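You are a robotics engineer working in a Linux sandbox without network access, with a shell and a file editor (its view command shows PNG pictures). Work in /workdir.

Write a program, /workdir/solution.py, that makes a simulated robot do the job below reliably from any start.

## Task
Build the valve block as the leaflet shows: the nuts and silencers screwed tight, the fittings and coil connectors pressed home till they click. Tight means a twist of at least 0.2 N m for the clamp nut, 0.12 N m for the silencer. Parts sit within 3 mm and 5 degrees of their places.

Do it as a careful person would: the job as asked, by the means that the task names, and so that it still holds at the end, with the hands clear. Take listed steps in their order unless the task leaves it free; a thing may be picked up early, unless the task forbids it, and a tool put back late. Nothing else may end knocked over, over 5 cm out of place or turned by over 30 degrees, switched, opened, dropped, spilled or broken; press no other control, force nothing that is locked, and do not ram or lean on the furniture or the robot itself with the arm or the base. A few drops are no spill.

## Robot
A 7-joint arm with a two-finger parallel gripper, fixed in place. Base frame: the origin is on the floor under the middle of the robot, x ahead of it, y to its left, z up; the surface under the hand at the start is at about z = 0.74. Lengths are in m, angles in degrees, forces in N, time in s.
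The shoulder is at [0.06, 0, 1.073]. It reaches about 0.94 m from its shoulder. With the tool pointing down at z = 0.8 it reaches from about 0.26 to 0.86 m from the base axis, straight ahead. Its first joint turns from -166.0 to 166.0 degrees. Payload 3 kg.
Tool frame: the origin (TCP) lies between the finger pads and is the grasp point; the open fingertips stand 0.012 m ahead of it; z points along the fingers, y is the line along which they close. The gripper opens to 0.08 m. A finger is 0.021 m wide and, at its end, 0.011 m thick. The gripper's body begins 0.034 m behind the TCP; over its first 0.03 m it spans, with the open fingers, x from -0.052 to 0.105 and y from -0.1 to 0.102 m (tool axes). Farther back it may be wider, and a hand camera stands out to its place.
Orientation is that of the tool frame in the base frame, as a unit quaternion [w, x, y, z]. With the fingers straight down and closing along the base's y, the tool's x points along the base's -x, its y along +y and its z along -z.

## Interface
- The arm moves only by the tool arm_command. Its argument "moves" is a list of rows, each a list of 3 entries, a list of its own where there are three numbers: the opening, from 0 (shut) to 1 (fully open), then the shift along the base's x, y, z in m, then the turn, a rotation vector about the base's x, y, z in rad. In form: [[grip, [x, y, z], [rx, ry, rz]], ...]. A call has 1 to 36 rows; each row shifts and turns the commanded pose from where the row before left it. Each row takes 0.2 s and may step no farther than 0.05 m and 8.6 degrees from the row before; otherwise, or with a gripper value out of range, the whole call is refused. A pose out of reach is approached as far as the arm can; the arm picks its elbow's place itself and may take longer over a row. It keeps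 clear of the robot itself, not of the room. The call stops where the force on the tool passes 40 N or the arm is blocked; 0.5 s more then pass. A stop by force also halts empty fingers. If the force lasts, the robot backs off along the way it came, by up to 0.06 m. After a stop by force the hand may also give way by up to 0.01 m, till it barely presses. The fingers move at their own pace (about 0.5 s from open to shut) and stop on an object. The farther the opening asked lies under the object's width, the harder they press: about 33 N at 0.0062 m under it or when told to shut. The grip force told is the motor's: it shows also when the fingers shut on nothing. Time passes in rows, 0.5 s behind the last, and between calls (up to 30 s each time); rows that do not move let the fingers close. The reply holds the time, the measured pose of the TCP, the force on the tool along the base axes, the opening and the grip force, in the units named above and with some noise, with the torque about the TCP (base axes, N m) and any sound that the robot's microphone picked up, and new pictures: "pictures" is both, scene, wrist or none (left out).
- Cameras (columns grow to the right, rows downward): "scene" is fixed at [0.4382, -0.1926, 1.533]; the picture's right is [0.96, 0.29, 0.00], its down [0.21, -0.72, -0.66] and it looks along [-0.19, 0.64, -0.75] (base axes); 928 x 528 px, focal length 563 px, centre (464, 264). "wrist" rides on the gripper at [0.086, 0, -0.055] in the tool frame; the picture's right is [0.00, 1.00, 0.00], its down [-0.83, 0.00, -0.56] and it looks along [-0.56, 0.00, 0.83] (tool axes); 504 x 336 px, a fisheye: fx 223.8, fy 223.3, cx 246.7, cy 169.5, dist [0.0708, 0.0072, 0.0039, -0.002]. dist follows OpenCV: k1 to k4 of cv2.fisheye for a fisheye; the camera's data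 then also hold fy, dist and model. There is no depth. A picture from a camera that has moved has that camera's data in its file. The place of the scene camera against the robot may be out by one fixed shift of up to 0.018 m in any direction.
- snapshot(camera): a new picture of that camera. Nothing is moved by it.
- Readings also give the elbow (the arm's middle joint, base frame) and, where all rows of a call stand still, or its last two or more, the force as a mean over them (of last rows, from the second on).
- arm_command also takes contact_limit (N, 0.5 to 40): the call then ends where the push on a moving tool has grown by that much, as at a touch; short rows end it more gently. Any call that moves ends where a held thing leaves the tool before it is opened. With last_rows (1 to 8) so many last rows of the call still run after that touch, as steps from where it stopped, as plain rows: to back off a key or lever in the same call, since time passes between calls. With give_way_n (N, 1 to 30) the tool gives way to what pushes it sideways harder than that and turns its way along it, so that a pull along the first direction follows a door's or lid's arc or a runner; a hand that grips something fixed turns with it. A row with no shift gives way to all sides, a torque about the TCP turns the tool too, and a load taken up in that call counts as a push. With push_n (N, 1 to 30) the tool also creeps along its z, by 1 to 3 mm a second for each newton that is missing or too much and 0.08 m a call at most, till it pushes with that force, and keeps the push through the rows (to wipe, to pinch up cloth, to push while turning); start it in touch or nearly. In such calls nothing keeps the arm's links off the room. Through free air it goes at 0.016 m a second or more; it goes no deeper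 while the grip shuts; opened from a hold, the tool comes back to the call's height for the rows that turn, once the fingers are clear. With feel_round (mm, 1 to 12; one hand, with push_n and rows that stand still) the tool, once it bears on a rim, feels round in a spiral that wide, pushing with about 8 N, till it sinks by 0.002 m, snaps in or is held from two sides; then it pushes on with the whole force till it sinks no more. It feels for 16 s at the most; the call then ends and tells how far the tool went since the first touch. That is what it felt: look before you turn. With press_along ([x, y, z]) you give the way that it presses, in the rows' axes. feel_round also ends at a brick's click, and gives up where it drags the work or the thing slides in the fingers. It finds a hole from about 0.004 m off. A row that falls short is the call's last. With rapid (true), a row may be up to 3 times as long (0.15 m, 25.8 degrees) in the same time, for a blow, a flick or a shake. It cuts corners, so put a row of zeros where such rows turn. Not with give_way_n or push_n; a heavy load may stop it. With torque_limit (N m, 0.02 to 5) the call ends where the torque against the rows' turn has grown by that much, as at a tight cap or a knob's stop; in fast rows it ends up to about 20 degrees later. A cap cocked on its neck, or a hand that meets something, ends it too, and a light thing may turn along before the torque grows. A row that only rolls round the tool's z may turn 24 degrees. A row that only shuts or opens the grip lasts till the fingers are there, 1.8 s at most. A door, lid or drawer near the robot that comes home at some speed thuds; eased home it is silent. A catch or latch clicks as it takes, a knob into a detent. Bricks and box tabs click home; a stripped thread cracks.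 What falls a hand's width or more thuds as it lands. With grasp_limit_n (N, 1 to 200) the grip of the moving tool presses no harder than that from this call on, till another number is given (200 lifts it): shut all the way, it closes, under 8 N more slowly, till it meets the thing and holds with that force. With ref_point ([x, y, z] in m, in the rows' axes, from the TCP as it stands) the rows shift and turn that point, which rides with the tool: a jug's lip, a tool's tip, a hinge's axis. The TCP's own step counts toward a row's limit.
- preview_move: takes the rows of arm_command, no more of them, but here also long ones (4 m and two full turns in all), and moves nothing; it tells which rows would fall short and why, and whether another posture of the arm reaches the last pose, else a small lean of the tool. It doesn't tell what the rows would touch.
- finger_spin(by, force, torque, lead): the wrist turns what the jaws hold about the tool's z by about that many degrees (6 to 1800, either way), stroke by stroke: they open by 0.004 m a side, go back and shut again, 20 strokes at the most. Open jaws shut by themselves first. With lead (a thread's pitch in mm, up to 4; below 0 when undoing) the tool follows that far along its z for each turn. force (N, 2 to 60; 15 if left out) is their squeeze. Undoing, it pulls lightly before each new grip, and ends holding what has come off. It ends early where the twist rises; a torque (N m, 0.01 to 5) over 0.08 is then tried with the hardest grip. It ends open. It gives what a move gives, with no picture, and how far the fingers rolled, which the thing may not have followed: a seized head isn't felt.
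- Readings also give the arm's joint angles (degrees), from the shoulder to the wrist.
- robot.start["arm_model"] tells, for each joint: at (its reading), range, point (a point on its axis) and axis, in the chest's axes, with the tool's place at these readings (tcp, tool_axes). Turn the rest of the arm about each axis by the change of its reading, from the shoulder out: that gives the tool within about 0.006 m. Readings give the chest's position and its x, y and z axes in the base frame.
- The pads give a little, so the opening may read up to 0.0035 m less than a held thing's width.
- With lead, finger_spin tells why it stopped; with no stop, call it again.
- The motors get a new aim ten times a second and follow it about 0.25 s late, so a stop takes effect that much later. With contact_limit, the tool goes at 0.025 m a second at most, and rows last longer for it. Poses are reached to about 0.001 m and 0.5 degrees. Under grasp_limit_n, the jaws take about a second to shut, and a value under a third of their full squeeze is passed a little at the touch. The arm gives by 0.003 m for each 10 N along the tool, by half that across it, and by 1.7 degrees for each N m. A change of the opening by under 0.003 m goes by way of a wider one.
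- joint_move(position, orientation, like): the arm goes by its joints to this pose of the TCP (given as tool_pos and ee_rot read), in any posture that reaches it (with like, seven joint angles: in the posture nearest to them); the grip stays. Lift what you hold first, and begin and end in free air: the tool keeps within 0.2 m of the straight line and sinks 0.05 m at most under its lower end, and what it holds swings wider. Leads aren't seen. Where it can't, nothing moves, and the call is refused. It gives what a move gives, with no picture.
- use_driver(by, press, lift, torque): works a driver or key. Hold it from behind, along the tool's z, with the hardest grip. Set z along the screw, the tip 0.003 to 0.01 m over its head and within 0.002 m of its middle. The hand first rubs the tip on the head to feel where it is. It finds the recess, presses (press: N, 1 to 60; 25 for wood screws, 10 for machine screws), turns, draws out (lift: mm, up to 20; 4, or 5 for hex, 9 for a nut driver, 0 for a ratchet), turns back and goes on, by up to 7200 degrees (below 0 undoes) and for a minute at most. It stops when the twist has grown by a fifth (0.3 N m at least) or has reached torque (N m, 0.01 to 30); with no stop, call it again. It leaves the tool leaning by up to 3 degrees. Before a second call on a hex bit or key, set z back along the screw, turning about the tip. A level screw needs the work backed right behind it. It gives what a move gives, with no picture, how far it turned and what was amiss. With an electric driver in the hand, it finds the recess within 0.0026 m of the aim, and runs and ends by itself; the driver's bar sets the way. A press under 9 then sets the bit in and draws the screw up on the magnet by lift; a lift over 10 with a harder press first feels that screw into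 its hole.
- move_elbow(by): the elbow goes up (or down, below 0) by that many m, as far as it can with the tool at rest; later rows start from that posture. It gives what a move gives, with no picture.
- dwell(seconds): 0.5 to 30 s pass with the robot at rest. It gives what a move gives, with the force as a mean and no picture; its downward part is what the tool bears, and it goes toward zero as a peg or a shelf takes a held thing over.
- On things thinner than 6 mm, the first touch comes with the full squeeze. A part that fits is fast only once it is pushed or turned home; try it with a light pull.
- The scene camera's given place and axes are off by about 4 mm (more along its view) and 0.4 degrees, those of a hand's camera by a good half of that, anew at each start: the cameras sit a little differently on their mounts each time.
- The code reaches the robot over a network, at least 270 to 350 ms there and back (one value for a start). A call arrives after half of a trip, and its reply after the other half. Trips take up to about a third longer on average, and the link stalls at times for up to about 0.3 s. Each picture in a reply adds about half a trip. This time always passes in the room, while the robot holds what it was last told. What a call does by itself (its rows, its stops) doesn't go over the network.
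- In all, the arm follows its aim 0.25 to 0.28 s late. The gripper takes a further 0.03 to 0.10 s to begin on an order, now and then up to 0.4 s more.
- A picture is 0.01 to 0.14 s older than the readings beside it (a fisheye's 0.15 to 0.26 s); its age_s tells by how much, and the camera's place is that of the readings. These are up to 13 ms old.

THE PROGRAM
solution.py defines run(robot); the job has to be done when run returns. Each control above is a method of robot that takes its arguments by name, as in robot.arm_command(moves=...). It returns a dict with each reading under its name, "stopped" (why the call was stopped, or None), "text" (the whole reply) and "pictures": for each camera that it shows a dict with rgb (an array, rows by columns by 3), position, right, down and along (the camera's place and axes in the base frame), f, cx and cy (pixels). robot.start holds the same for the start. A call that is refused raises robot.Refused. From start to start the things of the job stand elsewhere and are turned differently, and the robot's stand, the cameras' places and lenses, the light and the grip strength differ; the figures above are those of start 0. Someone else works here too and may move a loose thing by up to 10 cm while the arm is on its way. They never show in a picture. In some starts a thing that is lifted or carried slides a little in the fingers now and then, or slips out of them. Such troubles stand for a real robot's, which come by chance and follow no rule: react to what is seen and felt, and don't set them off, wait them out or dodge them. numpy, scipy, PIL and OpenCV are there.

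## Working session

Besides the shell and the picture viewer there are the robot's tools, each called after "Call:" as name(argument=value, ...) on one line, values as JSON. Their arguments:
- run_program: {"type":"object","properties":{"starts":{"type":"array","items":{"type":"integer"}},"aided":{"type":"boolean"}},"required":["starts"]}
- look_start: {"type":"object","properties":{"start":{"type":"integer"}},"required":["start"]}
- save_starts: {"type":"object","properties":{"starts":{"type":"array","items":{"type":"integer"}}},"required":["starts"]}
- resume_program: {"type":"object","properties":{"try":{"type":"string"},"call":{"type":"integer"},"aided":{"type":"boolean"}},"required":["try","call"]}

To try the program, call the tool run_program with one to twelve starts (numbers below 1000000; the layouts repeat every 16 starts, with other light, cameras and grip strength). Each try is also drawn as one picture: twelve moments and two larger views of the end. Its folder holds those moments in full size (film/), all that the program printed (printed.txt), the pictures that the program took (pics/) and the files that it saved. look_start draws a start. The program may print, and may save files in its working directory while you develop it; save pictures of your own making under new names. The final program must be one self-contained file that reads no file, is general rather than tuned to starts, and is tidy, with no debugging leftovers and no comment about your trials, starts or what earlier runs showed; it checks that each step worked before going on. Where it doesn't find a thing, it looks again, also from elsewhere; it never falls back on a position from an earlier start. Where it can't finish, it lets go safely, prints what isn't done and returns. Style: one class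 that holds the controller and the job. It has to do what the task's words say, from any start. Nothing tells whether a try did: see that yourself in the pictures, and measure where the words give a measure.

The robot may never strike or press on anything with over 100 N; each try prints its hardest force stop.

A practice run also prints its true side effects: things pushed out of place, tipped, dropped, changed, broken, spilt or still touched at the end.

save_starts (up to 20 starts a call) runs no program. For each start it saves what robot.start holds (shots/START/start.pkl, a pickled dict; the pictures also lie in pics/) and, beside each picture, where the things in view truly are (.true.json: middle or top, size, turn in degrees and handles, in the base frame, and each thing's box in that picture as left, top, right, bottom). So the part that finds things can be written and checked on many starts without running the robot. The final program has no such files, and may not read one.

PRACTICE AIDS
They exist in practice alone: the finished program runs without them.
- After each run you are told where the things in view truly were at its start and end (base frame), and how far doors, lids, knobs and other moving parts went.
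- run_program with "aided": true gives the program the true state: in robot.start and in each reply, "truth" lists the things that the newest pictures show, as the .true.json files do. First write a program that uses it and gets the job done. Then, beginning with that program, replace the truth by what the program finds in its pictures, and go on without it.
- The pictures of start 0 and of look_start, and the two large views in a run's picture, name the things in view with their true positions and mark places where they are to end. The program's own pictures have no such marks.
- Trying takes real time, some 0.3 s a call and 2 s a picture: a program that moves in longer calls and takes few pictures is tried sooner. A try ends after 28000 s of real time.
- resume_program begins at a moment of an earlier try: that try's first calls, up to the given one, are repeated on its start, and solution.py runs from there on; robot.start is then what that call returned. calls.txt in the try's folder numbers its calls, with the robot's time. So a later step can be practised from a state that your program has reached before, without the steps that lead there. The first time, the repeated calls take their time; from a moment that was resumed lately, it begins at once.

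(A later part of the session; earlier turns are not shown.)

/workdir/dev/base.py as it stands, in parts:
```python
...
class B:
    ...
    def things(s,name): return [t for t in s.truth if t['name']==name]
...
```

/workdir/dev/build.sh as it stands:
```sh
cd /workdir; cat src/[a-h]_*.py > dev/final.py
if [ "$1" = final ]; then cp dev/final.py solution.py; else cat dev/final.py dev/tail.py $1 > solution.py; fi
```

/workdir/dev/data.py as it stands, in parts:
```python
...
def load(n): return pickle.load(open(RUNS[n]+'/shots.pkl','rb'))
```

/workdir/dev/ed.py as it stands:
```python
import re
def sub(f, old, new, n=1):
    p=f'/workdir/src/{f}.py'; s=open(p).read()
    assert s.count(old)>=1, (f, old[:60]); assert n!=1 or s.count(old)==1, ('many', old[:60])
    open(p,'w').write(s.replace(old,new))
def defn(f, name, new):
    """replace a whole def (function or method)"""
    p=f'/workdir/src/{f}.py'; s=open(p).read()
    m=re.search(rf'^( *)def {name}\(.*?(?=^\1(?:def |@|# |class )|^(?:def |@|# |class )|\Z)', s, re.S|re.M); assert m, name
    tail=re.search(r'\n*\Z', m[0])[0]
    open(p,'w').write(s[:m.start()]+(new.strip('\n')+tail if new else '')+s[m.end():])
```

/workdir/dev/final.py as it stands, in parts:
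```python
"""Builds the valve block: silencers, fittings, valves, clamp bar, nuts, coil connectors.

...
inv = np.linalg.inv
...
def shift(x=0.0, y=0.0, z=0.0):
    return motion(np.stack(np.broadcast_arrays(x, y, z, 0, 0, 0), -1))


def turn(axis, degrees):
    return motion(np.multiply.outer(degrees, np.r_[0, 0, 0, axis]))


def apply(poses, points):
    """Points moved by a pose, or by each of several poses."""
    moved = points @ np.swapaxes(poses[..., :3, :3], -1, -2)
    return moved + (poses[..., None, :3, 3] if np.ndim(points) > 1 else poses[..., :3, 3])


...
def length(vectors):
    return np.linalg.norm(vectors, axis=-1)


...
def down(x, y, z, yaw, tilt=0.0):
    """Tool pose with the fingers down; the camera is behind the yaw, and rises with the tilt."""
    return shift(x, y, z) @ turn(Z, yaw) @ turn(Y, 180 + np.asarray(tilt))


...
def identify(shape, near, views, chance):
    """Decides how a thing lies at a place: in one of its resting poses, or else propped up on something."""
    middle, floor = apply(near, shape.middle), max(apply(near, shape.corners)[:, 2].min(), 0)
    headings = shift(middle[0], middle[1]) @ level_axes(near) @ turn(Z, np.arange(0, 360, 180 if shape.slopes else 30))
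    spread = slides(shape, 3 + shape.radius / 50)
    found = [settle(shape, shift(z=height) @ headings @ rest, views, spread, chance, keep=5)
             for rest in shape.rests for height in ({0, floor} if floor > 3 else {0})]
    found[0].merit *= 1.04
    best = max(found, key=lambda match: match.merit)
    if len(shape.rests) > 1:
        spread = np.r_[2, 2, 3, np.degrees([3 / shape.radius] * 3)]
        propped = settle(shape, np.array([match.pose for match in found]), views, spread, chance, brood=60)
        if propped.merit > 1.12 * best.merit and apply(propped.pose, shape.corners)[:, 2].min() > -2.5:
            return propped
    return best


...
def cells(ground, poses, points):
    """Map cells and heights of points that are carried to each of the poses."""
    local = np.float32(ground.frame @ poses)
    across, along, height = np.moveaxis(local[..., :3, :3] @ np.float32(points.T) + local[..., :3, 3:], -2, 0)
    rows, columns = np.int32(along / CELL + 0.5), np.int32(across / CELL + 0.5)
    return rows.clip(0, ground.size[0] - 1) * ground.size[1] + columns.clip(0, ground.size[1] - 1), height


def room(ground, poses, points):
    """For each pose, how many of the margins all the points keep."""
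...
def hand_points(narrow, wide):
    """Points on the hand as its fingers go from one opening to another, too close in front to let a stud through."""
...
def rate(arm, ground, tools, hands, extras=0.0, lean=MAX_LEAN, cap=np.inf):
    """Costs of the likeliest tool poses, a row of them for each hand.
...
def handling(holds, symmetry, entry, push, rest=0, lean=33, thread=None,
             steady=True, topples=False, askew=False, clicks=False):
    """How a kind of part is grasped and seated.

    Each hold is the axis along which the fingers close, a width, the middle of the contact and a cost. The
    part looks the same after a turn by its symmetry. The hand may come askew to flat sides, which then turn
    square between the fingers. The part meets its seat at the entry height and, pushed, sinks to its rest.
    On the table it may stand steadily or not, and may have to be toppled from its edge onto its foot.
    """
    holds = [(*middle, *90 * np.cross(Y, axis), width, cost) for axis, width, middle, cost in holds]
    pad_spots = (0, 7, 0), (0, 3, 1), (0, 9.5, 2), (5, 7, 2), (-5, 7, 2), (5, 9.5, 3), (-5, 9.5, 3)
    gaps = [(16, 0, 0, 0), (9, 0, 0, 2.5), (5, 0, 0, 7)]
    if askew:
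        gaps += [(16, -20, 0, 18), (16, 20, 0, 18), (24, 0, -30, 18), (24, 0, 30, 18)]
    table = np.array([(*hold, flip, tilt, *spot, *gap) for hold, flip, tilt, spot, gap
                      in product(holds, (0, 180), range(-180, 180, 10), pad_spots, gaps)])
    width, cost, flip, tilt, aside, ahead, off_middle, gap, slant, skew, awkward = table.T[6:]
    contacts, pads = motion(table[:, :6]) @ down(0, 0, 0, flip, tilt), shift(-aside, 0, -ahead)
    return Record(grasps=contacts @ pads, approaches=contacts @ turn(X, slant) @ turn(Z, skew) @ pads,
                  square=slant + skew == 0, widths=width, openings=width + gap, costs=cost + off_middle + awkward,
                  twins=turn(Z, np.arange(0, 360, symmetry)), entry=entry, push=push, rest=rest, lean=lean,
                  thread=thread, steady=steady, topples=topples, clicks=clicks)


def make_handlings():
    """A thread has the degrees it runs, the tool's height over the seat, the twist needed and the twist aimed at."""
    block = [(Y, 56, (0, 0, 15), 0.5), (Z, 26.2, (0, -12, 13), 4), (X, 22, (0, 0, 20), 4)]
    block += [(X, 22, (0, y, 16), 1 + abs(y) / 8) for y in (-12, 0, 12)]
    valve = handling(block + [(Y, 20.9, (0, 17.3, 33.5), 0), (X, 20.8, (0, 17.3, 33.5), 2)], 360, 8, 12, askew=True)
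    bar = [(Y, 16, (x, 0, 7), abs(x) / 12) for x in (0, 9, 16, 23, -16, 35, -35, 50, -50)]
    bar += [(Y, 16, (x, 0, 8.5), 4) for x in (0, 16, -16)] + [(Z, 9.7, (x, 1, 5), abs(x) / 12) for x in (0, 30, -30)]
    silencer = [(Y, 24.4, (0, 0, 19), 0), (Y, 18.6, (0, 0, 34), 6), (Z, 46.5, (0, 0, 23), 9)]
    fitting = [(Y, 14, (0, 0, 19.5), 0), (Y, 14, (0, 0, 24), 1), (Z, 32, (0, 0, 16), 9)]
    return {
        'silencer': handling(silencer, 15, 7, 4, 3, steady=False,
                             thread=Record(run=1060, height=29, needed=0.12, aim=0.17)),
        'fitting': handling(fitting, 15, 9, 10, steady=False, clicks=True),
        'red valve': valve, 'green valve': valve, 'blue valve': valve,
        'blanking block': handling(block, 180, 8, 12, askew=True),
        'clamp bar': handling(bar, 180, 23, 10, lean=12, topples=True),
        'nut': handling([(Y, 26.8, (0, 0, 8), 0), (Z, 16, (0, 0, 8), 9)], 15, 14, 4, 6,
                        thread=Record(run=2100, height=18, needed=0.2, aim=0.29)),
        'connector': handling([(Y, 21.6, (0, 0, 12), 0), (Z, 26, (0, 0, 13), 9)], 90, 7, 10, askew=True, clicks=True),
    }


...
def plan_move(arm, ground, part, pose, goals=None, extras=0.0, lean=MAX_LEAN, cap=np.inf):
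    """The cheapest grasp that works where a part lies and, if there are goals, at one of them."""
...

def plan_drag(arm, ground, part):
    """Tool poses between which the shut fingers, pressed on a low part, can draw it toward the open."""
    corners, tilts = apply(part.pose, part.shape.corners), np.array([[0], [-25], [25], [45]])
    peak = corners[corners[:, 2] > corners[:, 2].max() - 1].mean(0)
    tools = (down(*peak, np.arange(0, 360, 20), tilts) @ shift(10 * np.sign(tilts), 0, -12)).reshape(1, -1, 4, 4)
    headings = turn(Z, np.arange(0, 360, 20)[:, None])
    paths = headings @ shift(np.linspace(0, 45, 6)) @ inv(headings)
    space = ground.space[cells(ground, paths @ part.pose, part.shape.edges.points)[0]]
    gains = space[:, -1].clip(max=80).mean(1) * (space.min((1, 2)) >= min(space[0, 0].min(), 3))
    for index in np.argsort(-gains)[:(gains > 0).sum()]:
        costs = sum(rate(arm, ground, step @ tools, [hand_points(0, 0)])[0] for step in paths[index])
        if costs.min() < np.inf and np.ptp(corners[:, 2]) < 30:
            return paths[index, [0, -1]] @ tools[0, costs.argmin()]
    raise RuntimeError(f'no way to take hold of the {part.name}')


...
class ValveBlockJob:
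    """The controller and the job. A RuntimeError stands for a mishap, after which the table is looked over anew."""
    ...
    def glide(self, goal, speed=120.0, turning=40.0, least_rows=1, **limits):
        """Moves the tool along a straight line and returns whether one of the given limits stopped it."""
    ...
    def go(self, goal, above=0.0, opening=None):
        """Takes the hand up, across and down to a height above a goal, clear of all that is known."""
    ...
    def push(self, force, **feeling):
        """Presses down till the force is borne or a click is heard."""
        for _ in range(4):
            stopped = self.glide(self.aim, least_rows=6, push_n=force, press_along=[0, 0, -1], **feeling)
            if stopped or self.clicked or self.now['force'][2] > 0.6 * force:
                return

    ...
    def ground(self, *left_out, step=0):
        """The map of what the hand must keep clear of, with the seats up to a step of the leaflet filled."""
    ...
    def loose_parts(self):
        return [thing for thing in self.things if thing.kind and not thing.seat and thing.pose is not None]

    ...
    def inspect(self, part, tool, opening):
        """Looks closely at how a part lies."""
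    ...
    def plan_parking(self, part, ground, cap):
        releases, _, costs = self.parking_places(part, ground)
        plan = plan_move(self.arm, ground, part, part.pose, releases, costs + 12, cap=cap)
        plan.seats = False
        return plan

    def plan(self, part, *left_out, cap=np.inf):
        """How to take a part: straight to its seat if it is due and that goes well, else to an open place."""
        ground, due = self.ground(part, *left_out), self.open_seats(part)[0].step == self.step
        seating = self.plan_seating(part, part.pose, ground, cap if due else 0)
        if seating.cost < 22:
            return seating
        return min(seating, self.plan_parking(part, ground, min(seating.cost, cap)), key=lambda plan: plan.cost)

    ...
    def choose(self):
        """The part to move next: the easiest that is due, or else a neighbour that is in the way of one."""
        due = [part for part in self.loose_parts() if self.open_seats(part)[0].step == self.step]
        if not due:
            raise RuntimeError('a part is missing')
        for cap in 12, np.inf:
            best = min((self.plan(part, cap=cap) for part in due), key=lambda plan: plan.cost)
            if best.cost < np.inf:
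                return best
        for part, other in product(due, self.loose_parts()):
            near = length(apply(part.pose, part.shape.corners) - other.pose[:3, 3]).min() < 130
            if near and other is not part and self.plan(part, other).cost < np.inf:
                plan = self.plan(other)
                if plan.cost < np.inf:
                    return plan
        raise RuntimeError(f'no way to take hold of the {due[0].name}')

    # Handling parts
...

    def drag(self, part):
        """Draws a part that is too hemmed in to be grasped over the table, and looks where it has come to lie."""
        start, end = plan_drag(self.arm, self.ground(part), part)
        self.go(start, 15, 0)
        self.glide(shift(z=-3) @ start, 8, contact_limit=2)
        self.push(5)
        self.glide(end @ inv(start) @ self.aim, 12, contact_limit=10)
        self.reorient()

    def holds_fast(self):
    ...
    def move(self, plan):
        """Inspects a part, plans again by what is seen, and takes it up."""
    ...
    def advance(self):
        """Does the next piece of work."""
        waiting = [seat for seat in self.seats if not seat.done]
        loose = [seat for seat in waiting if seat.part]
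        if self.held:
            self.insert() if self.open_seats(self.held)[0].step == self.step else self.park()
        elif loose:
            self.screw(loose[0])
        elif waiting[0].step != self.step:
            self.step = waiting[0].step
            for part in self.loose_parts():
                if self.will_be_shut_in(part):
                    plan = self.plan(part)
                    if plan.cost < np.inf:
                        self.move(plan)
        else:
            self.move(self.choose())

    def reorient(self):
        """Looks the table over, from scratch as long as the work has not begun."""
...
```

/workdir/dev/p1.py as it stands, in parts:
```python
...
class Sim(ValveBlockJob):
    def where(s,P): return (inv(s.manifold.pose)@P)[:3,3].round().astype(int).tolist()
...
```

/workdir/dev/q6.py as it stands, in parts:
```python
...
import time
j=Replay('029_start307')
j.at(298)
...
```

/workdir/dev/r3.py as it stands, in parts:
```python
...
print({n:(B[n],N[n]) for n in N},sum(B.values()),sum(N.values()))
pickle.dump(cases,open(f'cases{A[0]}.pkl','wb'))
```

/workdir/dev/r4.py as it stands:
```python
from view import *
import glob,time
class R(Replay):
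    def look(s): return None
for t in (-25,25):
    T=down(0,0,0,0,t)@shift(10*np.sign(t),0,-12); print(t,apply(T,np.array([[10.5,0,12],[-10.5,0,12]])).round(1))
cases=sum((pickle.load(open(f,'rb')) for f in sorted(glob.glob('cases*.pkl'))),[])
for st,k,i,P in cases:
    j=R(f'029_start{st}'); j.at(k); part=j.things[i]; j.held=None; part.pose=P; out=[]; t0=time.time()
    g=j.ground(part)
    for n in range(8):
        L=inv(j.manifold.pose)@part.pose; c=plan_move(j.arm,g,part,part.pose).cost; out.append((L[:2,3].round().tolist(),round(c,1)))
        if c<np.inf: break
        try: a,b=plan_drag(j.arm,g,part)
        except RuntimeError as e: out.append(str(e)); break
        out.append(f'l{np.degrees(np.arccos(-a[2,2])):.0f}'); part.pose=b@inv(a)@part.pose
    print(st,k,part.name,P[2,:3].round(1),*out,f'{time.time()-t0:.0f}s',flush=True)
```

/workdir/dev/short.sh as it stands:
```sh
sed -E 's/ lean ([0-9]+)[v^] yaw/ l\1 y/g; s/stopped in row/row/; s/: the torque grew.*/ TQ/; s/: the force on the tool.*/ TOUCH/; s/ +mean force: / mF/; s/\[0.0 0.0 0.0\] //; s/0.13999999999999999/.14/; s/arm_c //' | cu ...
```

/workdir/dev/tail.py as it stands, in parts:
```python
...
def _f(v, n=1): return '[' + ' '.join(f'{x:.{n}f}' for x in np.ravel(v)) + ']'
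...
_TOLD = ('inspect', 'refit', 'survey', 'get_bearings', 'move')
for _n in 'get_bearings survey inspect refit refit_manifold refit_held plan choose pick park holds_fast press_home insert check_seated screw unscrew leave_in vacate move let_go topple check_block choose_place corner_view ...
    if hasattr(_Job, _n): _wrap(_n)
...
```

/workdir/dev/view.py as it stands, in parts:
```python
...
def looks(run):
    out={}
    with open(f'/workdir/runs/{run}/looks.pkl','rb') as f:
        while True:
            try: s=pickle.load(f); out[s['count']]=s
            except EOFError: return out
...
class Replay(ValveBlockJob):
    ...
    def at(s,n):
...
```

```bash
cd /workdir; for s in 11 4; do echo == $s; grep -E -B3 "conta=10" runs/030_start$s/log.txt | grep -v -E "look|^--" | sh dev/short.sh 200; done; grep -n -B3 -A2 "40" runs/030_start11/log.txt | grep -i "STOP" | grep -v TOUCH | head
```

```text
== 11
#29 83s 12x [0.0 0.0 -18.0] r0 g0 conta=2 -> [-58.0 -93.8 38.9] l0 y -235.0 F[-1.0 -0.4 2.2] Tz0.01 w0.0 g19 STOP row 11 TOUCH
#30 86s 6x r0 g0 push_=5 -> [-58.1 -93.7 38.9] l0 y -235.0 F[-0.6 -1.8 5.3] Tz-0.05 w0.0 g19 mF[-0.8, -1.78, 5.22]
#32 90s 19x [-22.5 39.0 -0.0] r0 g0 conta=10 -> [-86.7 -84.7 39.1] l0 y -235.0 F[-0.2 -0.3 1.1] Tz-0.01 w0.0 g0 STOP row 14 TOUCH
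#50 142s 12x [0.0 0.0 -18.0] r0 g0 conta=2 -> [19.1 -94.2 27.7] l0 y -254.8 F[-0.2 0.0 0.4] Tz-0.01 w0.0 g0 STOP row 12 TOUCH
#51 144s 6x r0 g0 push_=5 -> [18.6 -94.1 27.7] l0 y -254.9 F[1.3 0.0 4.7] Tz0.00 w0.1 g0 mF[0.44, -0.77, 4.63]
#53 149s 19x [-22.5 39.0 0.0] r0 g0 conta=10 -> [-25.4 -81.6 27.8] l0 y -254.9 F[0.9 0.1 3.9] Tz0.00 w0.1 g1  
#71 203s 12x [0.0 0.0 -18.0] r0 g0 conta=2 -> [-194.1 -16.8 37.9] l0 y -194.7 F[-0.6 -0.1 -0.2] Tz0.00 w0.1 g0 STOP row 12 TOUCH
#72 205s 6x r0 g0 push_=5 -> [-193.8 -16.8 37.9] l0 y -194.7 F[0.1 -2.4 3.8] Tz0.02 w0.1 g0 mF[-0.7, -0.5, 4.54]
#74 211s 19x [-42.3 -15.4 0.0] r0 g0 conta=10 -> [-211.9 -56.0 37.9] l0 y -194.9 F[2.5 -0.9 6.6] Tz-0.01 w0.1 g0  
#93 268s 6x r0 g0 push_=5 -> [93.0 88.0 43.9] l0 y -235.2 F[1.1 -0.4 2.6] Tz-0.01 w0.2 g1 mF[-0.06, -0.73, 4.39]
#94 270s 6x r0 g0 push_=5 -> [93.0 88.4 44.0] l0 y -235.2 F[-0.6 -0.7 5.8] Tz0.00 w0.1 g0 mF[-0.73, -1.1, 5.32]
#96 276s 19x [42.3 -15.4 -0.0] r0 g0 conta=10 -> [132.9 105.6 42.2] l0 y -235.0 F[0.2 -0.4 -0.3] Tz0.01 w0.0 g0  
#114 329s 12x [0.0 0.0 -18.0] r0 g0 conta=2 -> [119.7 99.6 25.6] l0 y -255.0 F[0.5 0.3 0.6] Tz0.02 w0.0 g0 STOP row 11 TOUCH
#115 331s 6x r0 g0 push_=5 -> [119.6 99.8 25.5] l0 y -255.0 F[-3.0 -0.3 6.8] Tz0.00 w0.1 g0 mF[-1.76, -0.54, 4.95]
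#117 335s 19x [42.3 -15.4 0.0] r0 g0 conta=10 -> [131.1 106.1 25.7] l0 y -255.0 F[-0.4 0.2 1.3] Tz-0.03 w0.0 g0 STOP row 8 TOUCH
#135 388s 12x [0.0 0.0 -18.0] r0 g0 conta=2 -> [123.6 102.4 25.6] l0 y -254.9 F[0.3 -1.1 0.4] Tz-0.01 w0.0 g0 STOP row 12 TOUCH
#136 390s 6x r0 g0 push_=5 -> [123.7 102.4 25.6] l0 y -254.9 F[1.1 -1.0 6.4] Tz0.00 w0.1 g0 mF[0.49, -0.6, 4.65]
#138 393s 19x [42.3 -15.4 0.0] r0 g0 conta=10 -> [134.8 108.6 25.7] l0 y -254.7 F[0.3 -0.2 2.1] Tz-0.01 w0.4 g0 STOP row 8 TOUCH
#156 448s 12x [0.0 0.0 -18.0] r0 g0 conta=2 -> [234.6 -76.7 38.8] l0 y -235.3 F[0.3 0.2 1.2] Tz-0.02 w0.0 g0 STOP row 12 TOUCH
#157 450s 6x r0 g0 push_=5 -> [234.7 -76.5 36.3] l0 y -235.3 F[-0.9 -0.8 6.6] Tz0.00 w0.0 g0 mF[-0.1, -0.18, 3.82]
#159 455s 19x [-22.5 39.0 0.0] r0 g0 conta=10 -> [191.1 -64.2 34.7] l0 y -235.2 F[-0.6 -0.2 1.0] Tz-0.06 w0.0 g0  
#177 505s 12x [0.0 0.0 -18.0] r0 g0 conta=2 -> [214.8 -77.9 36.6] l0 y -234.9 F[0.2 0.2 -0.6] Tz0.00 w0.0 g0 STOP row 12 TOUCH
#178 507s 6x r0 g0 push_=5 -> [214.6 -78.1 36.5] l0 y -234.9 F[0.4 0.1 4.1] Tz0.00 w0.0 g0 mF[0.34, -0.73, 4.48]
#180 512s 19x [-7.8 44.3 0.0] r0 g0 conta=10 -> [193.9 -63.8 36.6] l0 y -234.8 F[-0.7 -0.4 2.8] Tz0.03 w0.0 g0 STOP row 12 TOUCH
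#198 558s 12x [0.0 0.0 -18.0] r0 g0 conta=2 -> [64.2 86.0 31.2] l0 y 84.9 F[-0.3 1.3 0.8] Tz0.01 w0.0 g1  
#199 560s 6x r0 g0 push_=5 -> [64.4 86.6 28.6] l0 y 84.8 F[1.1 -1.0 4.9] Tz-0.02 w0.0 g0 mF[0.64, -0.75, 2.98]
#201 566s 19x [-34.5 28.9 0.0] r0 g0 conta=10 -> [20.4 82.4 28.9] l0 y 84.8 F[1.3 -1.0 3.9] Tz-0.02 w0.0 g0  
== 4
#29 79s 12x [0.0 0.0 -18.0] r0 g0 conta=2 -> [-213.7 -41.4 38.8] l0 y -195.1 F[-0.4 -0.3 0.5] Tz0.00 w0.0 g16 STOP row 12 TOUCH
#30 81s 6x r0 g0 push_=5 -> [-213.8 -41.4 38.8] l0 y -195.1 F[-0.3 -1.6 5.5] Tz0.01 w0.0 g16 mF[-0.08, -2.02, 5.28]
#32 86s 19x [-34.5 28.9 0.0] r0 g0 conta=10 -> [-256.9 -45.5 39.0] l0 y -195.1 F[1.6 0.0 4.3] Tz0.02 w0.0 g16  
#50 139s 12x [0.0 0.0 -18.0] r0 g0 conta=2 -> [168.5 126.2 28.1] l0 y -235.2 F[-0.3 0.6 0.3] Tz-0.01 w0.0 g16 STOP row 12 TOUCH
#51 141s 6x r0 g0 push_=5 -> [168.6 126.5 28.1] l0 y -235.2 F[0.2 -0.1 6.3] Tz-0.01 w0.0 g16 mF[-0.34, -0.33, 4.65]
#53 146s 19x [22.5 39.0 -0.0] r0 g0 conta=10 -> [157.0 170.6 27.9] l0 y -235.2 F[-0.4 -1.6 5.9] Tz-0.01 w0.0 g16  
#71 198s 12x [0.0 0.0 -18.0] r0 g0 conta=2 -> [-269.7 115.8 37.8] l0 y -195.2 F[0.9 -0.3 0.4] Tz0.00 w0.0 g16 STOP row 12 TOUCH
#72 200s 6x r0 g0 push_=5 -> [-269.8 116.1 37.8] l0 y -195.1 F[-0.8 -1.1 3.7] Tz-0.01 w0.0 g16 mF[-0.41, -1.09, 4.62]
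#74 203s 19x [7.8 44.3 0.0] r0 g0 conta=10 -> [-277.2 126.4 37.7] l0 y -195.1 F[-0.5 -0.4 3.1] Tz-0.02 w0.0 g16 STOP row 7 TOUCH
#92 259s 12x [0.0 0.0 -18.0] r0 g0 conta=2 -> [119.5 87.6 44.0] l0 y -254.9 F[-0.1 -1.0 -0.4] Tz0.00 w0.0 g16 STOP row 12 TOUCH
#93 261s 6x r0 g0 push_=5 -> [119.5 87.4 43.9] l0 y -254.9 F[0.0 -0.8 6.2] Tz-0.01 w0.0 g16 mF[-0.02, -0.16, 4.78]
#95 266s 19x [42.3 -15.4 0.0] r0 g0 conta=10 -> [159.5 105.9 41.1] l0 y -254.9 F[0.0 0.1 -0.2] Tz0.01 w0.0 g15  
#113 324s 12x [0.0 0.0 -18.0] r0 g0 conta=2 -> [132.9 91.5 25.9] l0 y -255.0 F[-0.9 -0.4 1.5] Tz0.01 w0.0 g16 STOP row 12 TOUCH
#114 326s 6x r0 g0 push_=5 -> [132.6 92.2 25.7] l0 y -255.0 F[-0.8 0.3 4.1] Tz-0.04 w0.0 g15 mF[-1.25, -0.36, 5.1]
#116 328s 19x [45.0 -0.0 0.0] r0 g0 conta=10 -> [134.9 95.3 25.7] l0 y -255.0 F[0.6 0.1 3.4] Tz0.04 w0.0 g16 STOP row 4 TOUCH
#134 378s 12x [0.0 0.0 -18.0] r0 g0 conta=2 -> [146.6 103.9 25.6] l0 y -155.2 F[-0.5 0.0 -0.1] Tz0.01 w0.0 g16 STOP row 12 TOUCH
#135 380s 6x r0 g0 push_=5 -> [146.9 104.0 25.5] l0 y -155.2 F[-0.6 0.7 3.9] Tz-0.03 w0.0 g16 mF[-0.94, 0.17, 4.67]
#137 385s 19x [42.3 -15.4 -0.0] r0 g0 conta=10 -> [187.2 122.6 23.0] l0 y -155.2 F[0.0 0.4 -0.3] Tz-0.04 w0.0 g16  
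#155 441s 12x [0.0 0.0 -18.0] r0 g0 conta=2 -> [228.0 131.9 59.1] l0 y -235.0 F[0.4 0.0 1.0] Tz-0.03 w0.0 g16 STOP row 12 TOUCH
#156 443s 6x r0 g0 push_=5 -> [228.1 132.1 59.1] l0 y -235.0 F[-0.6 -0.8 5.8] Tz-0.02 w0.0 g16 mF[-0.62, -0.44, 4.95]
#158 448s 19x [42.3 -15.4 -0.0] r0 g0 conta=10 -> [267.9 150.5 56.4] l0 y -235.0 F[-0.1 -0.9 0.1] Tz0.02 w0.0 g15  
#176 501s 12x [0.0 0.0 -18.0] r0 g0 conta=2 -> [254.2 139.0 38.7] l0 y -235.1 F[-0.4 -0.6 -0.1] Tz0.00 w0.0 g16 STOP row 12 TOUCH
#177 503s 6x r0 g0 push_=5 -> [254.1 139.1 36.6] l0 y -235.1 F[-1.8 -0.1 5.1] Tz0.01 w0.0 g15 mF[-1.54, 0.02, 3.4]
#179 508s 19x [45.0 0.0 0.0] r0 g0 conta=10 -> [286.5 171.3 36.4] l0 y -235.1 F[-2.1 -0.1 6.4] Tz0.00 w0.0 g15  
#198 557s 6x r0 g0 push_=5 -> [-131.0 145.2 28.1] l0 y -215.0 F[0.2 0.7 0.3] Tz-0.02 w0.0 g15 mF[0.1, 0.22, 0.16]
#199 560s 6x r0 g0 push_=5 -> [-131.1 145.1 24.9] l0 y -215.0 F[0.0 -0.7 3.3] Tz0.01 w0.0 g15 mF[-0.58, -0.56, 3.58]
#201 565s 19x [-42.3 15.4 0.0] r0 g0 conta=10 -> [-170.9 126.8 24.1] l0 y -215.0 F[0.6 1.1 2.5] Tz0.03 w0.0 g16  
345-#114 329s arm_c 12x [0.0 0.0 -18.0] r0 g0 conta=2 -> [119.7 99.6 25.6] lean 0v yaw -255.0 F[0.5 0.3 0.6] Tz0.02 w0.0 g0 STOP stopped in row 11: the force on the tool chan 
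414-#138 393s arm_c 19x [42.3 -15.4 0.0] r0 g0 conta=10 -> [134.8 108.6 25.7] lean 0v yaw -254.7 F[0.3 -0.2 2.1] Tz-0.01 w0.4 g0 STOP stopped in row 8: the force on the tool chang 
```

```bash
cd /workdir; ls runs/030_start11; grep -n -i -E "force|stop" runs/030_start11/calls.txt | head; grep -n STOP runs/030_start11/log.txt | grep -v "the force on the tool chan" | cut -c1-250; grep -E "conta=10" runs/030_start11/log.txt | cut -c100-400; cd dev; export OMP_NUM_THREADS=1; python3 view.py 030_start11 31 33 137 139
```

```text
calls.txt
film
film.png
log.txt
looks.pkl
pics
printed.txt
solution.py
start.pkl
79:#32 90s arm_c 19x [-22.5 39.0 -0.0] r0 g0 conta=10 -> [-86.7 -84.7 39.1] lean 0v yaw -235.0 F[-0.2 -0.3 1.1] Tz-0.01 w0.0 g0 STOP stopped in row 14: the force on the tool pass 
-0.3 1.1] Tz-0.01 w0.0 g0 STOP stopped in row 14: the force on the tool pass 
.1 3.9] Tz0.00 w0.1 g1  
 -0.9 6.6] Tz-0.01 w0.1 g0  
-0.4 -0.3] Tz0.01 w0.0 g0  
 0.2 1.3] Tz-0.03 w0.0 g0 STOP stopped in row 8: the force on the tool chang 
-0.2 2.1] Tz-0.01 w0.4 g0 STOP stopped in row 8: the force on the tool chang 
 -0.2 1.0] Tz-0.06 w0.0 g0  
-0.4 2.8] Tz0.03 w0.0 g0 STOP stopped in row 12: the force on the tool chan 
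 3.9] Tz-0.02 w0.0 g0  
```

View /workdir/pics/s.png

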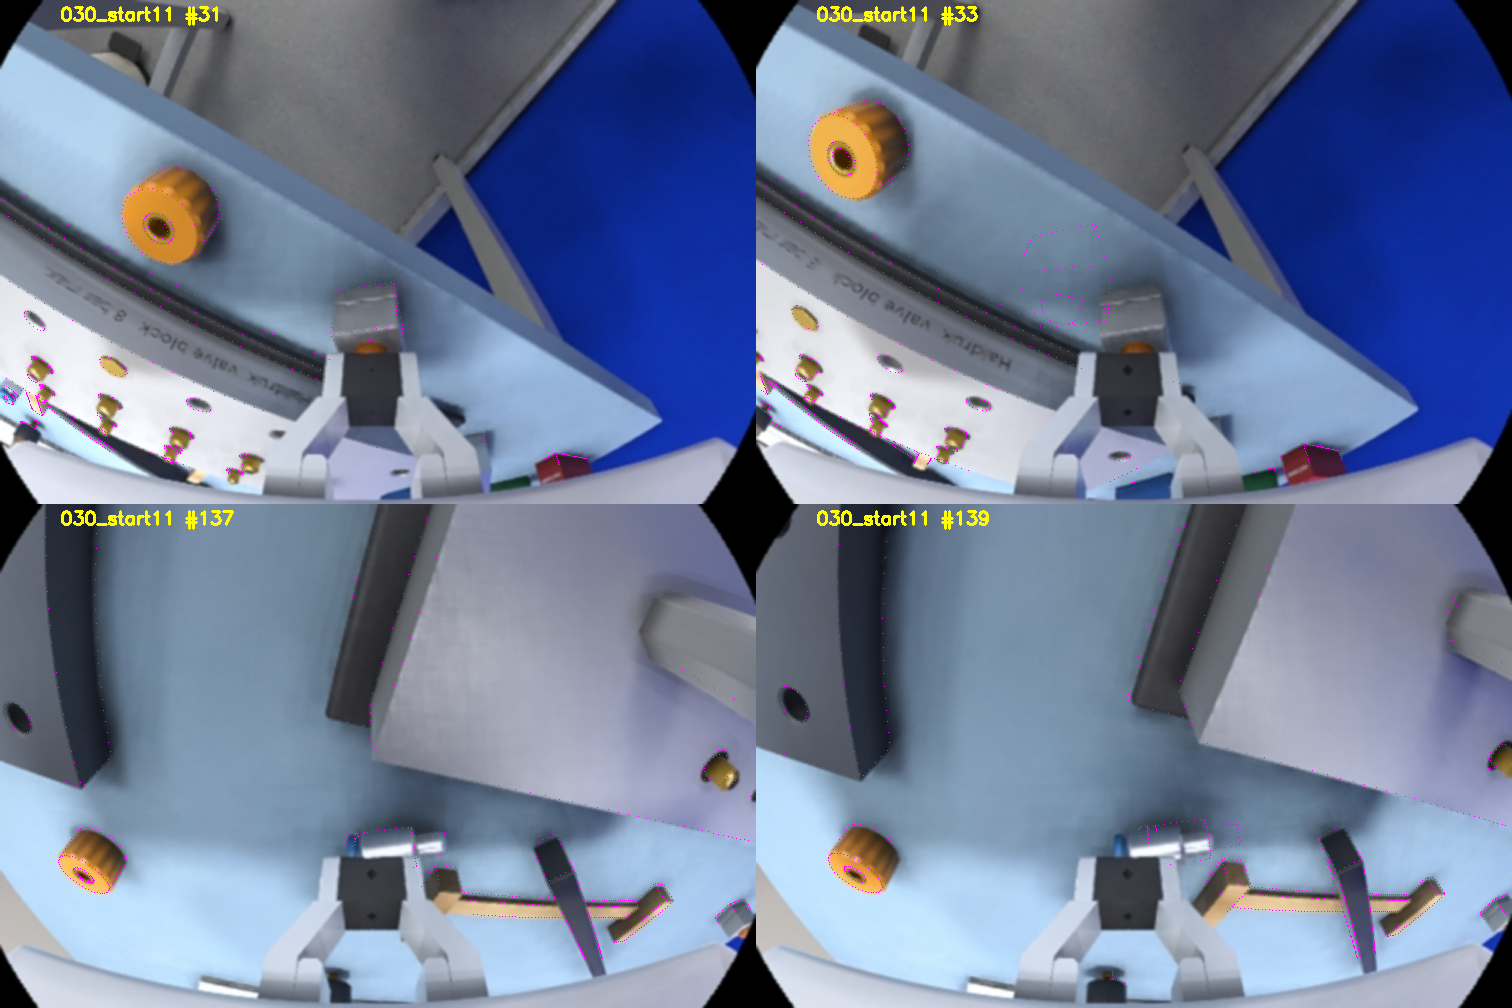

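```bash
cd /workdir/dev; export OMP_NUM_THREADS=1; cat > r5.py <<'E'
import sys; A=sys.argv[1:]
from view import *
import time, collections
rng=np.random.default_rng(int(A[0])); N=collections.Counter(); cases=[]
class R(Replay):
    def look(s): return None
t0=time.time()
while time.time()-t0<400:
    st=rng.integers(300,312); j=R(f'029_start{st}')
    ks=[k for k,s in j.looks.items() if s['held'] is not None]
    for k in rng.choice(ks,6):
        j.at(k); part=j.held; j.held=None
        g=j.ground(part); g2=j.ground(*j.loose_parts())
        for rep in range(3):
            for _ in range(400):
                P=j.manifold.pose@shift(rng.uniform(-230,230),rng.uniform(-140,160))@turn(Z,rng.uniform(0,360))@part.shape.rests[rng.integers(0 if part.kind.steady else 1,len(part.shape.rests))]
                if part.name in('fitting','silencer') and abs(P[2,2])>.9: continue
                sp=g2.space[cells(g2,P[None],part.shape.edges.points)[0]].min()
                if 0<sp<12: break
            else: continue
            part.pose=P; N[part.name]+=1
            if plan_move(j.arm,g2,part,P).cost==np.inf: cases.append((st,k,[t is part for t in j.things].index(True),P))
print(N,sum(N.values()),collections.Counter(j.things[c[2]].name for c in cases),len(cases))
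pickle.dump(cases,open(f'cases{A[0]}.pkl','wb'))
E
python3 r5.py 2 > /tmp/r5a.txt & python3 r5.py 3 > /tmp/r5b.txt; wait; cat /tmp/r5a.txt /tmp/r5b.txt
```

```text
Counter({'connector': 69, 'fitting': 63, 'nut': 57, 'green valve': 42, 'silencer': 36, 'red valve': 36, 'blue valve': 33, 'clamp bar': 27, 'blanking block': 15}) 378 Counter({'fitting': 20, 'clamp bar': 7, 'connector': 5, 'nut': 4, 'silencer': 1}) 37
Counter({'connector': 81, 'nut': 66, 'silencer': 60, 'fitting': 60, 'green valve': 45, 'blue valve': 30, 'clamp bar': 30, 'blanking block': 27, 'red valve': 15}) 414 Counter({'fitting': 15, 'clamp bar': 3, 'connector': 2, 'silencer': 2, 'nut': 2, 'blanking block': 1}) 25
```

```bash
cd /workdir/dev; export OMP_NUM_THREADS=1; cat > r6.py <<'E'
import sys; A=sys.argv[1:]
from view import *
import glob,time,inspect,collections
class R(Replay):
    def look(s): return None
src=inspect.getsource(final.handling)
if A[0]=='a': src=src.replace('if askew:','if True:')
if A[0]=='b': src=src.replace('if askew:','if True:').replace('(24, 0, -30, 18), (24, 0, 30, 18)]','(24, 0, -30, 18), (24, 0, 30, 18), (14, 0, -20, 16), (14, 0, 20, 16)]')
exec(src,vars(final)); K=make_handlings(); final.make_handlings=lambda:K
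cases=sum((pickle.load(open(f,'rb')) for f in sorted(glob.glob('cases*.pkl'))),[]); C=collections.Counter(); t0=time.time()
for st,k,i,P in cases:
    j=R(f'029_start{st}'); j.at(k); part=j.things[i]; j.held=None; part.pose=P
    g=j.ground(*j.loose_parts()); p=plan_move(j.arm,g,part,P); L=inv(j.manifold.pose)@P
    C[part.name,bool(p.cost<np.inf)]+=1
    if p.cost==np.inf: print(st,k,part.name,P[2,:3].round(1),apply(L,part.shape.middle)[:2].round(),L[:2,2].round(1),flush=True)
print(sorted(C.items()),f'{time.time()-t0:.0f}s')
E
python3 r6.py a > /tmp/a.txt & python3 r6.py b > /tmp/b.txt; wait; cat /tmp/a.txt; tail -1 /tmp/b.txt
```

```text
301 588 connector [-1. -0. -0.] [-126.   78.] [0.5 0.9]
301 371 clamp bar [0. 1. 0.] [-82. -97.] [-0.1 -1. ]
301 181 fitting [-0.  0. -1.] [190.  77.] [0. 0.]
306 560 connector [ 0.  0. -1.] [-133.   93.] [0. 0.]
308 647 connector [ 0.  0. -1.] [-73. 123.] [-0. -0.]
309 274 clamp bar [-0.  1.  0.] [ 79. -81.] [-0.1  1. ]
311 347 clamp bar [-0.  0.  1.] [-61. -86.] [-0.  0.]
300 358 clamp bar [0. 0. 1.] [-13. -79.] [0. 0.]
300 217 fitting [-1.  0. -0.] [156.  22.] [ 0.2 -1. ]
307 311 fitting [-1. -0.  0.] [199. -60.] [-0.8  0.5]
307 311 fitting [-1. -0.  0.] [146. -71.] [-1.   0.3]
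307 311 fitting [-1.  0. -0.] [-89. 102.] [1.  0.1]
310 396 clamp bar [0. 1. 0.] [-87. -70.] [-0. -1.]
310 567 connector [-1. -0. -0.] [-94. -76.] [0.7 0.7]
308 227 fitting [-1.  0. -0.] [165. -30.] [-0.5 -0.8]
309 618 connector [ 0. -0. -1.] [178. -79.] [0. 0.]
309 620 connector [-1.  0. -0.] [ 49. -79.] [-0.7  0.7]
309 620 connector [-1. -0.  0.] [-162.   14.] [ 0.7 -0.7]
309 224 fitting [-1.  0. -0.] [-167.   10.] [ 0.5 -0.9]
304 386 clamp bar [-0. -0.  1.] [ 49. -75.] [-0. -0.]
304 386 clamp bar [0. 0. 1.] [-59. -79.] [-0. -0.]
304 200 fitting [-1.  0.  0.] [-42. -80.] [0.6 0.8]
304 223 fitting [-1.  0.  0.] [164.  -4.] [0.8 0.6]
304 223 fitting [-1.  0. -0.] [157.  30.] [ 0.1 -1. ]
309 432 nut [-0.  0.  1.] [71. 92.] [-0. -0.]
308 409 clamp bar [-0.  0.  1.] [ 15. -73.] [ 0. -0.]
304 577 connector [-0.  0. -1.] [ 85. -96.] [0. 0.]
307 207 fitting [-1.  0.  0.] [-94.  87.] [0.6 0.8]
308 481 nut [-0. -0. -1.] [-69. 113.] [-0.  0.]
304 388 clamp bar [ 0.  1. -0.] [-174.   41.] [ 0.8 -0.6]
301 371 clamp bar [ 0. -0.  1.] [-79. -99.] [0. 0.]
309 222 fitting [-1. -0.  0.] [-55. 133.] [-0.8  0.6]
309 199 fitting [-1.  0.  0.] [ 17. 124.] [0.9 0.3]
301 202 fitting [-1. -0.  0.] [195. -55.] [-1.   0.3]
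307 696 connector [-1.  0. -0.] [118.  80.] [ 0.5 -0.9]
300 194 fitting [-1.  0.  0.] [ 87. -71.] [ 0.9 -0.5]
308 204 fitting [-1.  0.  0.] [12. 68.] [ 1.  -0.1]
306 254 clamp bar [0. 1. 0.] [-105.  -97.] [0.1 1. ]
306 393 clamp bar [-0.  0.  1.] [ -5. -93.] [0. 0.]
306 363 blanking block [ 1. -0. -0.] [69. 92.] [0.6 0.8]
306 227 fitting [-1.  0.  0.] [ 18. -76.] [0.5 0.9]
301 225 fitting [-1. -0.  0.] [222. -53.] [-1.   0.2]
307 184 fitting [-1.  0.  0.] [198. -61.] [0.6 0.8]
308 624 connector [ 0. -0.  1.] [-34. -79.] [0. 0.]
304 177 fitting [-1. -0.  0.] [182.  61.] [-0.7  0.7]
304 221 fitting [-1.  0.  0.] [136. -78.] [0.6 0.8]
304 221 fitting [-1. -0. -0.] [-90.  68.] [-1.   0.3]
304 223 fitting [-1.  0.  0.] [205. -58.] [0.9 0.4]
309 222 fitting [-1. -0. -0.] [38. 68.] [-1.  -0.1]
309 430 nut [-0.  0.  1.] [69. 80.] [0. 0.]
[(('blanking block', False), 1), (('clamp bar', False), 12), (('clamp bar', True), 1), (('connector', False), 10), (('fitting', False), 24), (('fitting', True), 15), (('nut', False), 3), (('nut', True), 4), (('silencer', True), 3)] 344s
[(('blanking block', False), 1), (('clamp bar', False), 12), (('clamp bar', True), 1), (('connector', False), 10), (('fitting', False), 18), (('fitting', True), 21), (('nut', False), 3), (('nut', True), 4), (('silencer', True), 3)] 414s
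```

```bash
cd /workdir/dev; export OMP_NUM_THREADS=1; cat > q7.py <<'E'
import sys; A=sys.argv[1:]
from view import *
import glob,time,inspect,collections
class R(Replay):
    def look(s): return None
src=inspect.getsource(final.handling)
if A[0]=='b': src=src.replace('if askew:','if True:').replace('(24, 0, -30, 18), (24, 0, 30, 18)]','(24, 0, -30, 18), (24, 0, 30, 18), (14, 0, -20, 16), (14, 0, 20, 16)]')
exec(src,vars(final)); K=make_handlings(); final.make_handlings=lambda:K
j=R('029_start307'); j.at(298)
part=[t for t in j.things if t.name=='fitting' and not t.seat][0]; P=part.pose
for a in range(0,15,2):
    part.pose=P@turn(Z,a); t0=time.time(); p=j.plan(part)
    if p.cost<np.inf:
        t=p.start@p.approach; print(a,round(p.cost,1),p.square,p.opening,'y',t[:3,1].round(2),'z',t[:3,2].round(2),t[2,3].round(),room(j.ground(part),t[None],hand_points(14,round(p.opening))),f'{time.time()-t0:.0f}s',flush=True)
    else: print(a,'inf',f'{time.time()-t0:.0f}s',flush=True)
E
python3 q7.py a > /tmp/a.txt & python3 q7.py b > /tmp/b.txt; wait; cat /tmp/a.txt /tmp/b.txt
```

```text
0 48.5 True 30.0 y [ 0.95 -0.31  0.  ] z [ 0.24  0.73 -0.64] 30.0 [1] 11s
2 40.7 True 30.0 y [ 0.96 -0.28  0.  ] z [ 0.21  0.74 -0.64] 30.0 [2] 9s
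4 38.4 True 30.0 y [ 0.97 -0.24  0.  ] z [ 0.19  0.74 -0.64] 30.0 [3] 11s
6 40.6 True 30.0 y [ 0.98 -0.21  0.  ] z [ 0.16  0.75 -0.64] 30.0 [3] 11s
8 inf 10s
10 inf 13s
12 inf 11s
14 inf 10s
0 48.5 True 30.0 y [ 0.95 -0.31  0.  ] z [ 0.24  0.73 -0.64] 30.0 [1] 28s
2 40.7 True 30.0 y [ 0.96 -0.28  0.  ] z [ 0.21  0.74 -0.64] 30.0 [2] 23s
4 38.4 True 30.0 y [ 0.97 -0.24  0.  ] z [ 0.19  0.74 -0.64] 30.0 [3] 17s
6 40.6 True 30.0 y [ 0.98 -0.21  0.  ] z [ 0.16  0.75 -0.64] 30.0 [3] 20s
8 inf 27s
10 inf 20s
12 inf 20s
14 63.6 False 38.0 y [-0.94 -0.08 -0.32] z [ 0.21  0.61 -0.77] 28.0 [1] 22s
```

```bash
cd /workdir/dev; export OMP_NUM_THREADS=1; cat > e2.py <<'E'
from ed import *
sub('g_plan','steady=True, topples=False, askew=False, clicks=False):','steady=True, topples=False, askew=40, clicks=False):')
sub('g_plan','''part looks the same after a turn by its symmetry. The hand may come askew to flat sides, which then turn
    square between the fingers.''','''part looks the same after a turn by its symmetry. At a cost the hand may come askew; the part then turns
    square between the fingers.''')
sub('g_plan','''    if askew:
        gaps += [(16, -20, 0, 18), (16, 20, 0, 18), (24, 0, -30, 18), (24, 0, 30, 18)]
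''','''    gaps += [(gap, side * slant, side * skew, askew)
             for gap, slant, skew in ((16, 20, 0), (14, 0, 20), (24, 0, 30)) for side in (-1, 1)]
''')
sub('g_plan','askew=True','askew=18',n=3)
sub('g_plan',"lean=12, topples=True)","lean=12, topples=True, askew=np.inf)")
defn('g_plan','plan_drag','''
def plan_drag(arm, ground, part, hub):
    """Tool poses between which the shut fingers, pressed on a low part, can draw it off a hub and into the open."""
    corners, tilts = apply(part.pose, part.shape.corners), np.array([[0], [-25], [25], [45]])
    peak = corners[corners[:, 2] > corners[:, 2].max() - 1].mean(0)
    tools = (down(*peak, np.arange(0, 360, 20), tilts) @ shift(10 * np.sign(tilts), 0, -12)).reshape(1, -1, 4, 4)
    headings = turn(Z, np.arange(0, 360, 20)[:, None])
    paths = headings @ shift(np.linspace(0, 45, 6)) @ inv(headings)
    space = ground.space[cells(ground, paths @ part.pose, part.shape.edges.points)[0]]
    gains = space[:, -1].clip(max=80).mean(1) + length(apply(paths[:, -1], peak) - hub).clip(max=200) / 4
    free = np.flatnonzero((space.min((1, 2)) >= min(space[0, 0].min(), 3)) & (np.ptp(corners[:, 2]) < 30))
    for path in paths[free[np.argsort(-gains[free])]]:
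        costs = sum(rate(arm, ground, step @ tools, [hand_points(0, 0)])[0] for step in path)
        if costs.min() < np.inf:
            return path[[0, -1]] @ tools[0, costs.argmin()]
    raise RuntimeError(f'no way to take hold of the {part.name}')
''')
defn('h_job','drag','''
    def drag(self, part):
        """Draws a part that is too hemmed in to be grasped a little way over the table."""
        start, end = plan_drag(self.arm, self.ground(part), part, self.hub)
        self.go(start, 15, 0)
        self.glide(shift(z=-3) @ start, 8, contact_limit=2)
        self.push(3)
        self.glide(end @ inv(start) @ self.aim, 10, contact_limit=10)
''')
sub('h_job','''        raise RuntimeError(f'no way to take hold of the {due[0].name}')
''','''        return best
''')
sub('h_job','''        else:
            self.move(self.choose())
''','''        elif (plan := self.choose()).cost < np.inf:
            self.move(plan)
        else:
            self.drag(plan.part)
            raise RuntimeError(f'the {plan.part.name} was hemmed in')
''')
E
python3 e2.py; sed -i 's/let_go topple check_block/let_go topple drag check_block/' tail.py; sh build.sh; sed -i 's/plan_drag(j.arm,g,part)/plan_drag(j.arm,g,part,j.hub)/; s/g=j.ground(part)$/g=j.ground(*j.loose_parts())/; s/for st,k,i,P in cases:/for st,k,i,P in cases[int(sys.argv[1])::4]:/' r4.py; awk 'length>120' final.py; (timeout 560 python3 p1.py "range(16)" > /tmp/a.txt &  timeout 560 python3 r4.py 0 > /tmp/b.txt; wait); cat /tmp/a.txt /tmp/b.txt | sed 's/np.float64//g'
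```

```text
0 84s [(22, 'clamp bar', 'PARK'), (20, 'blue valve', 'PARK'), (8, 'connector', '')] maxz 150
1 100s [(32, 'silencer', 'PARK'), (19, 'blue valve', 'PARK'), (27, 'clamp bar', 'PARK')] maxz 150
2 100s [(17, 'clamp bar', 'PARK'), (18, 'blanking block', 'PARK')] maxz 150
3 19s [(99, 'a part is missing')] maxz 130
4 93s [(18, 'blue valve', 'PARK'), (25, 'clamp bar', 'PARK')] maxz 150
5 94s [(34, 'silencer', 'PARK'), (21, 'clamp bar', 'PARK'), (25, 'green valve', 'PARK')] maxz 150
-25 [[-0.5  0.  -0.2]
 [18.6  0.   8.7]]
25 [[-18.6   0.    8.7]
 [  0.5   0.   -0.2]]
301 181 fitting [-1. -0.  0.] ([189.0, 24.0], (53.8)) 3s
301 181 fitting [-0.  0. -1.] ([190.0, 77.0], (54.1)) 4s
309 274 clamp bar [-0.  1.  0.] ([79.0, -86.0], inf) l0 ([35.0, -90.0], inf) l0 ([79.0, -86.0], inf) l0 ([35.0, -90.0], inf) l0 ([79.0, -86.0], inf) l0 ([35.0, -90.0], inf) l0 ([79.0, -86.0], inf) l0 ([35.0, -90.0], inf) l0 17s
310 230 fitting [-1.  0.  0.] ([162.0, 50.0], (43.7)) 2s
308 229 fitting [-1. -0. -0.] ([61.0, -90.0], (63.9)) 4s
307 311 fitting [-1.  0. -0.] ([-105.0, 101.0], inf) l0 ([-142.0, 127.0], (0.6)) 4s
308 227 fitting [-1. -0.  0.] ([8.0, 100.0], (51.6)) 3s
309 620 connector [-1. -0.  0.] ([-171.0, 23.0], inf) l25 ([-216.0, 19.0], (0.1)) 2s
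304 386 clamp bar [0. 0. 1.] ([-59.0, -79.0], inf) no way to take hold of the clamp bar 4s
304 223 fitting [-1.  0. -0.] ([156.0, 46.0], inf) l45 ([175.0, 87.0], (11.7)) 4s
307 207 fitting [-1.  0.  0.] ([-103.0, 74.0], (56.1)) 3s
301 227 fitting [-1.  0. -0.] ([171.0, 98.0], (47.1)) 2s
309 222 fitting [-1. -0.  0.] ([-42.0, 123.0], inf) l0 ([-24.0, 164.0], (0.0)) 4s
305 204 fitting [-1.  0.  0.] ([-89.0, 59.0], (44.9)) 2s
306 254 clamp bar [0. 1. 0.] ([-105.0, -102.0], inf) l45 ([-142.0, -76.0], (6.8)) 3s
301 225 fitting [-1. -0. -0.] ([-43.0, 87.0], (52.7)) 3s
307 184 fitting [-1.  0.  0.] ([189.0, -75.0], inf) l25 ([226.0, -100.0], (0.7)) 4s
304 221 fitting [-1.  0.  0.] ([127.0, -91.0], inf) l25 ([170.0, -103.0], (14.0)) 8s
309 430 nut [-0.  0.  1.] ([69.0, 80.0], inf) l25 ([101.0, 112.0], (0.8)) 2s
```

```bash
cd /workdir/dev; export OMP_NUM_THREADS=1; cat > probe6.py <<'E'


def run(robot):
    global _job
    j = _job = ValveBlockJob(robot); j.reorient(); j.step = 2
    def named(n): return [t for t in j.things if t.name == n and t.pose is not None]
    def nearest(n, p): return min(named(n), key=lambda t: length(t.pose[:3, 3] - p))
    def attempt(f, *a):
        try: f(*a); print(f.__name__, 'ok')
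        except RuntimeError as e: print(f.__name__, e)
        j.reorient()
    for name in 'connector', 'nut', 'blanking block':
        part = nearest(name, j.hub); before = part.pose[:3, 3]
        attempt(j.drag, part); print(name, _f(nearest(name, before).pose[:3, 3] - before, 0))
    for name in 'fitting', 'silencer':
        part = nearest(name, j.hub); kind = part.kind; costs = kind.costs.copy()
        for k in range(3):
            kind.costs[:] = np.where(kind.square, np.inf, costs)
            if k:
                slanted = abs((inv(kind.grasps) @ kind.approaches)[:, 2, 2]) < 0.99
                kind.costs[slanted] = np.inf
            real = j.parking_places
            def lying(part, ground):
                r, e, c = real(part, ground); m = abs(e[:, 2, 2]) < 0.5
                return r[m], e[m], c[m]
            j.parking_places = lying
            plan = j.plan_parking(part, j.ground(part), np.inf); print(name, k, 'up', _f(part.pose[2, :3]), round(plan.cost, 1))
            j.plan = lambda part: j.plan_parking(part, j.ground(part), np.inf)
            try:
                j.move(plan); want = part.pose; print('  parked, width', _f(j.width))
            except RuntimeError as e:
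                print('  ', e); want = part.pose
            del j.parking_places, j.plan
            j.reorient(); part = nearest(name, want[:3, 3])
            print('  off by', _f(apply(part.pose, part.shape.middle) - apply(want, part.shape.middle), 0))
        kind.costs[:] = costs
E
sh build.sh dev/probe6.py
```

```text
(no output)
```

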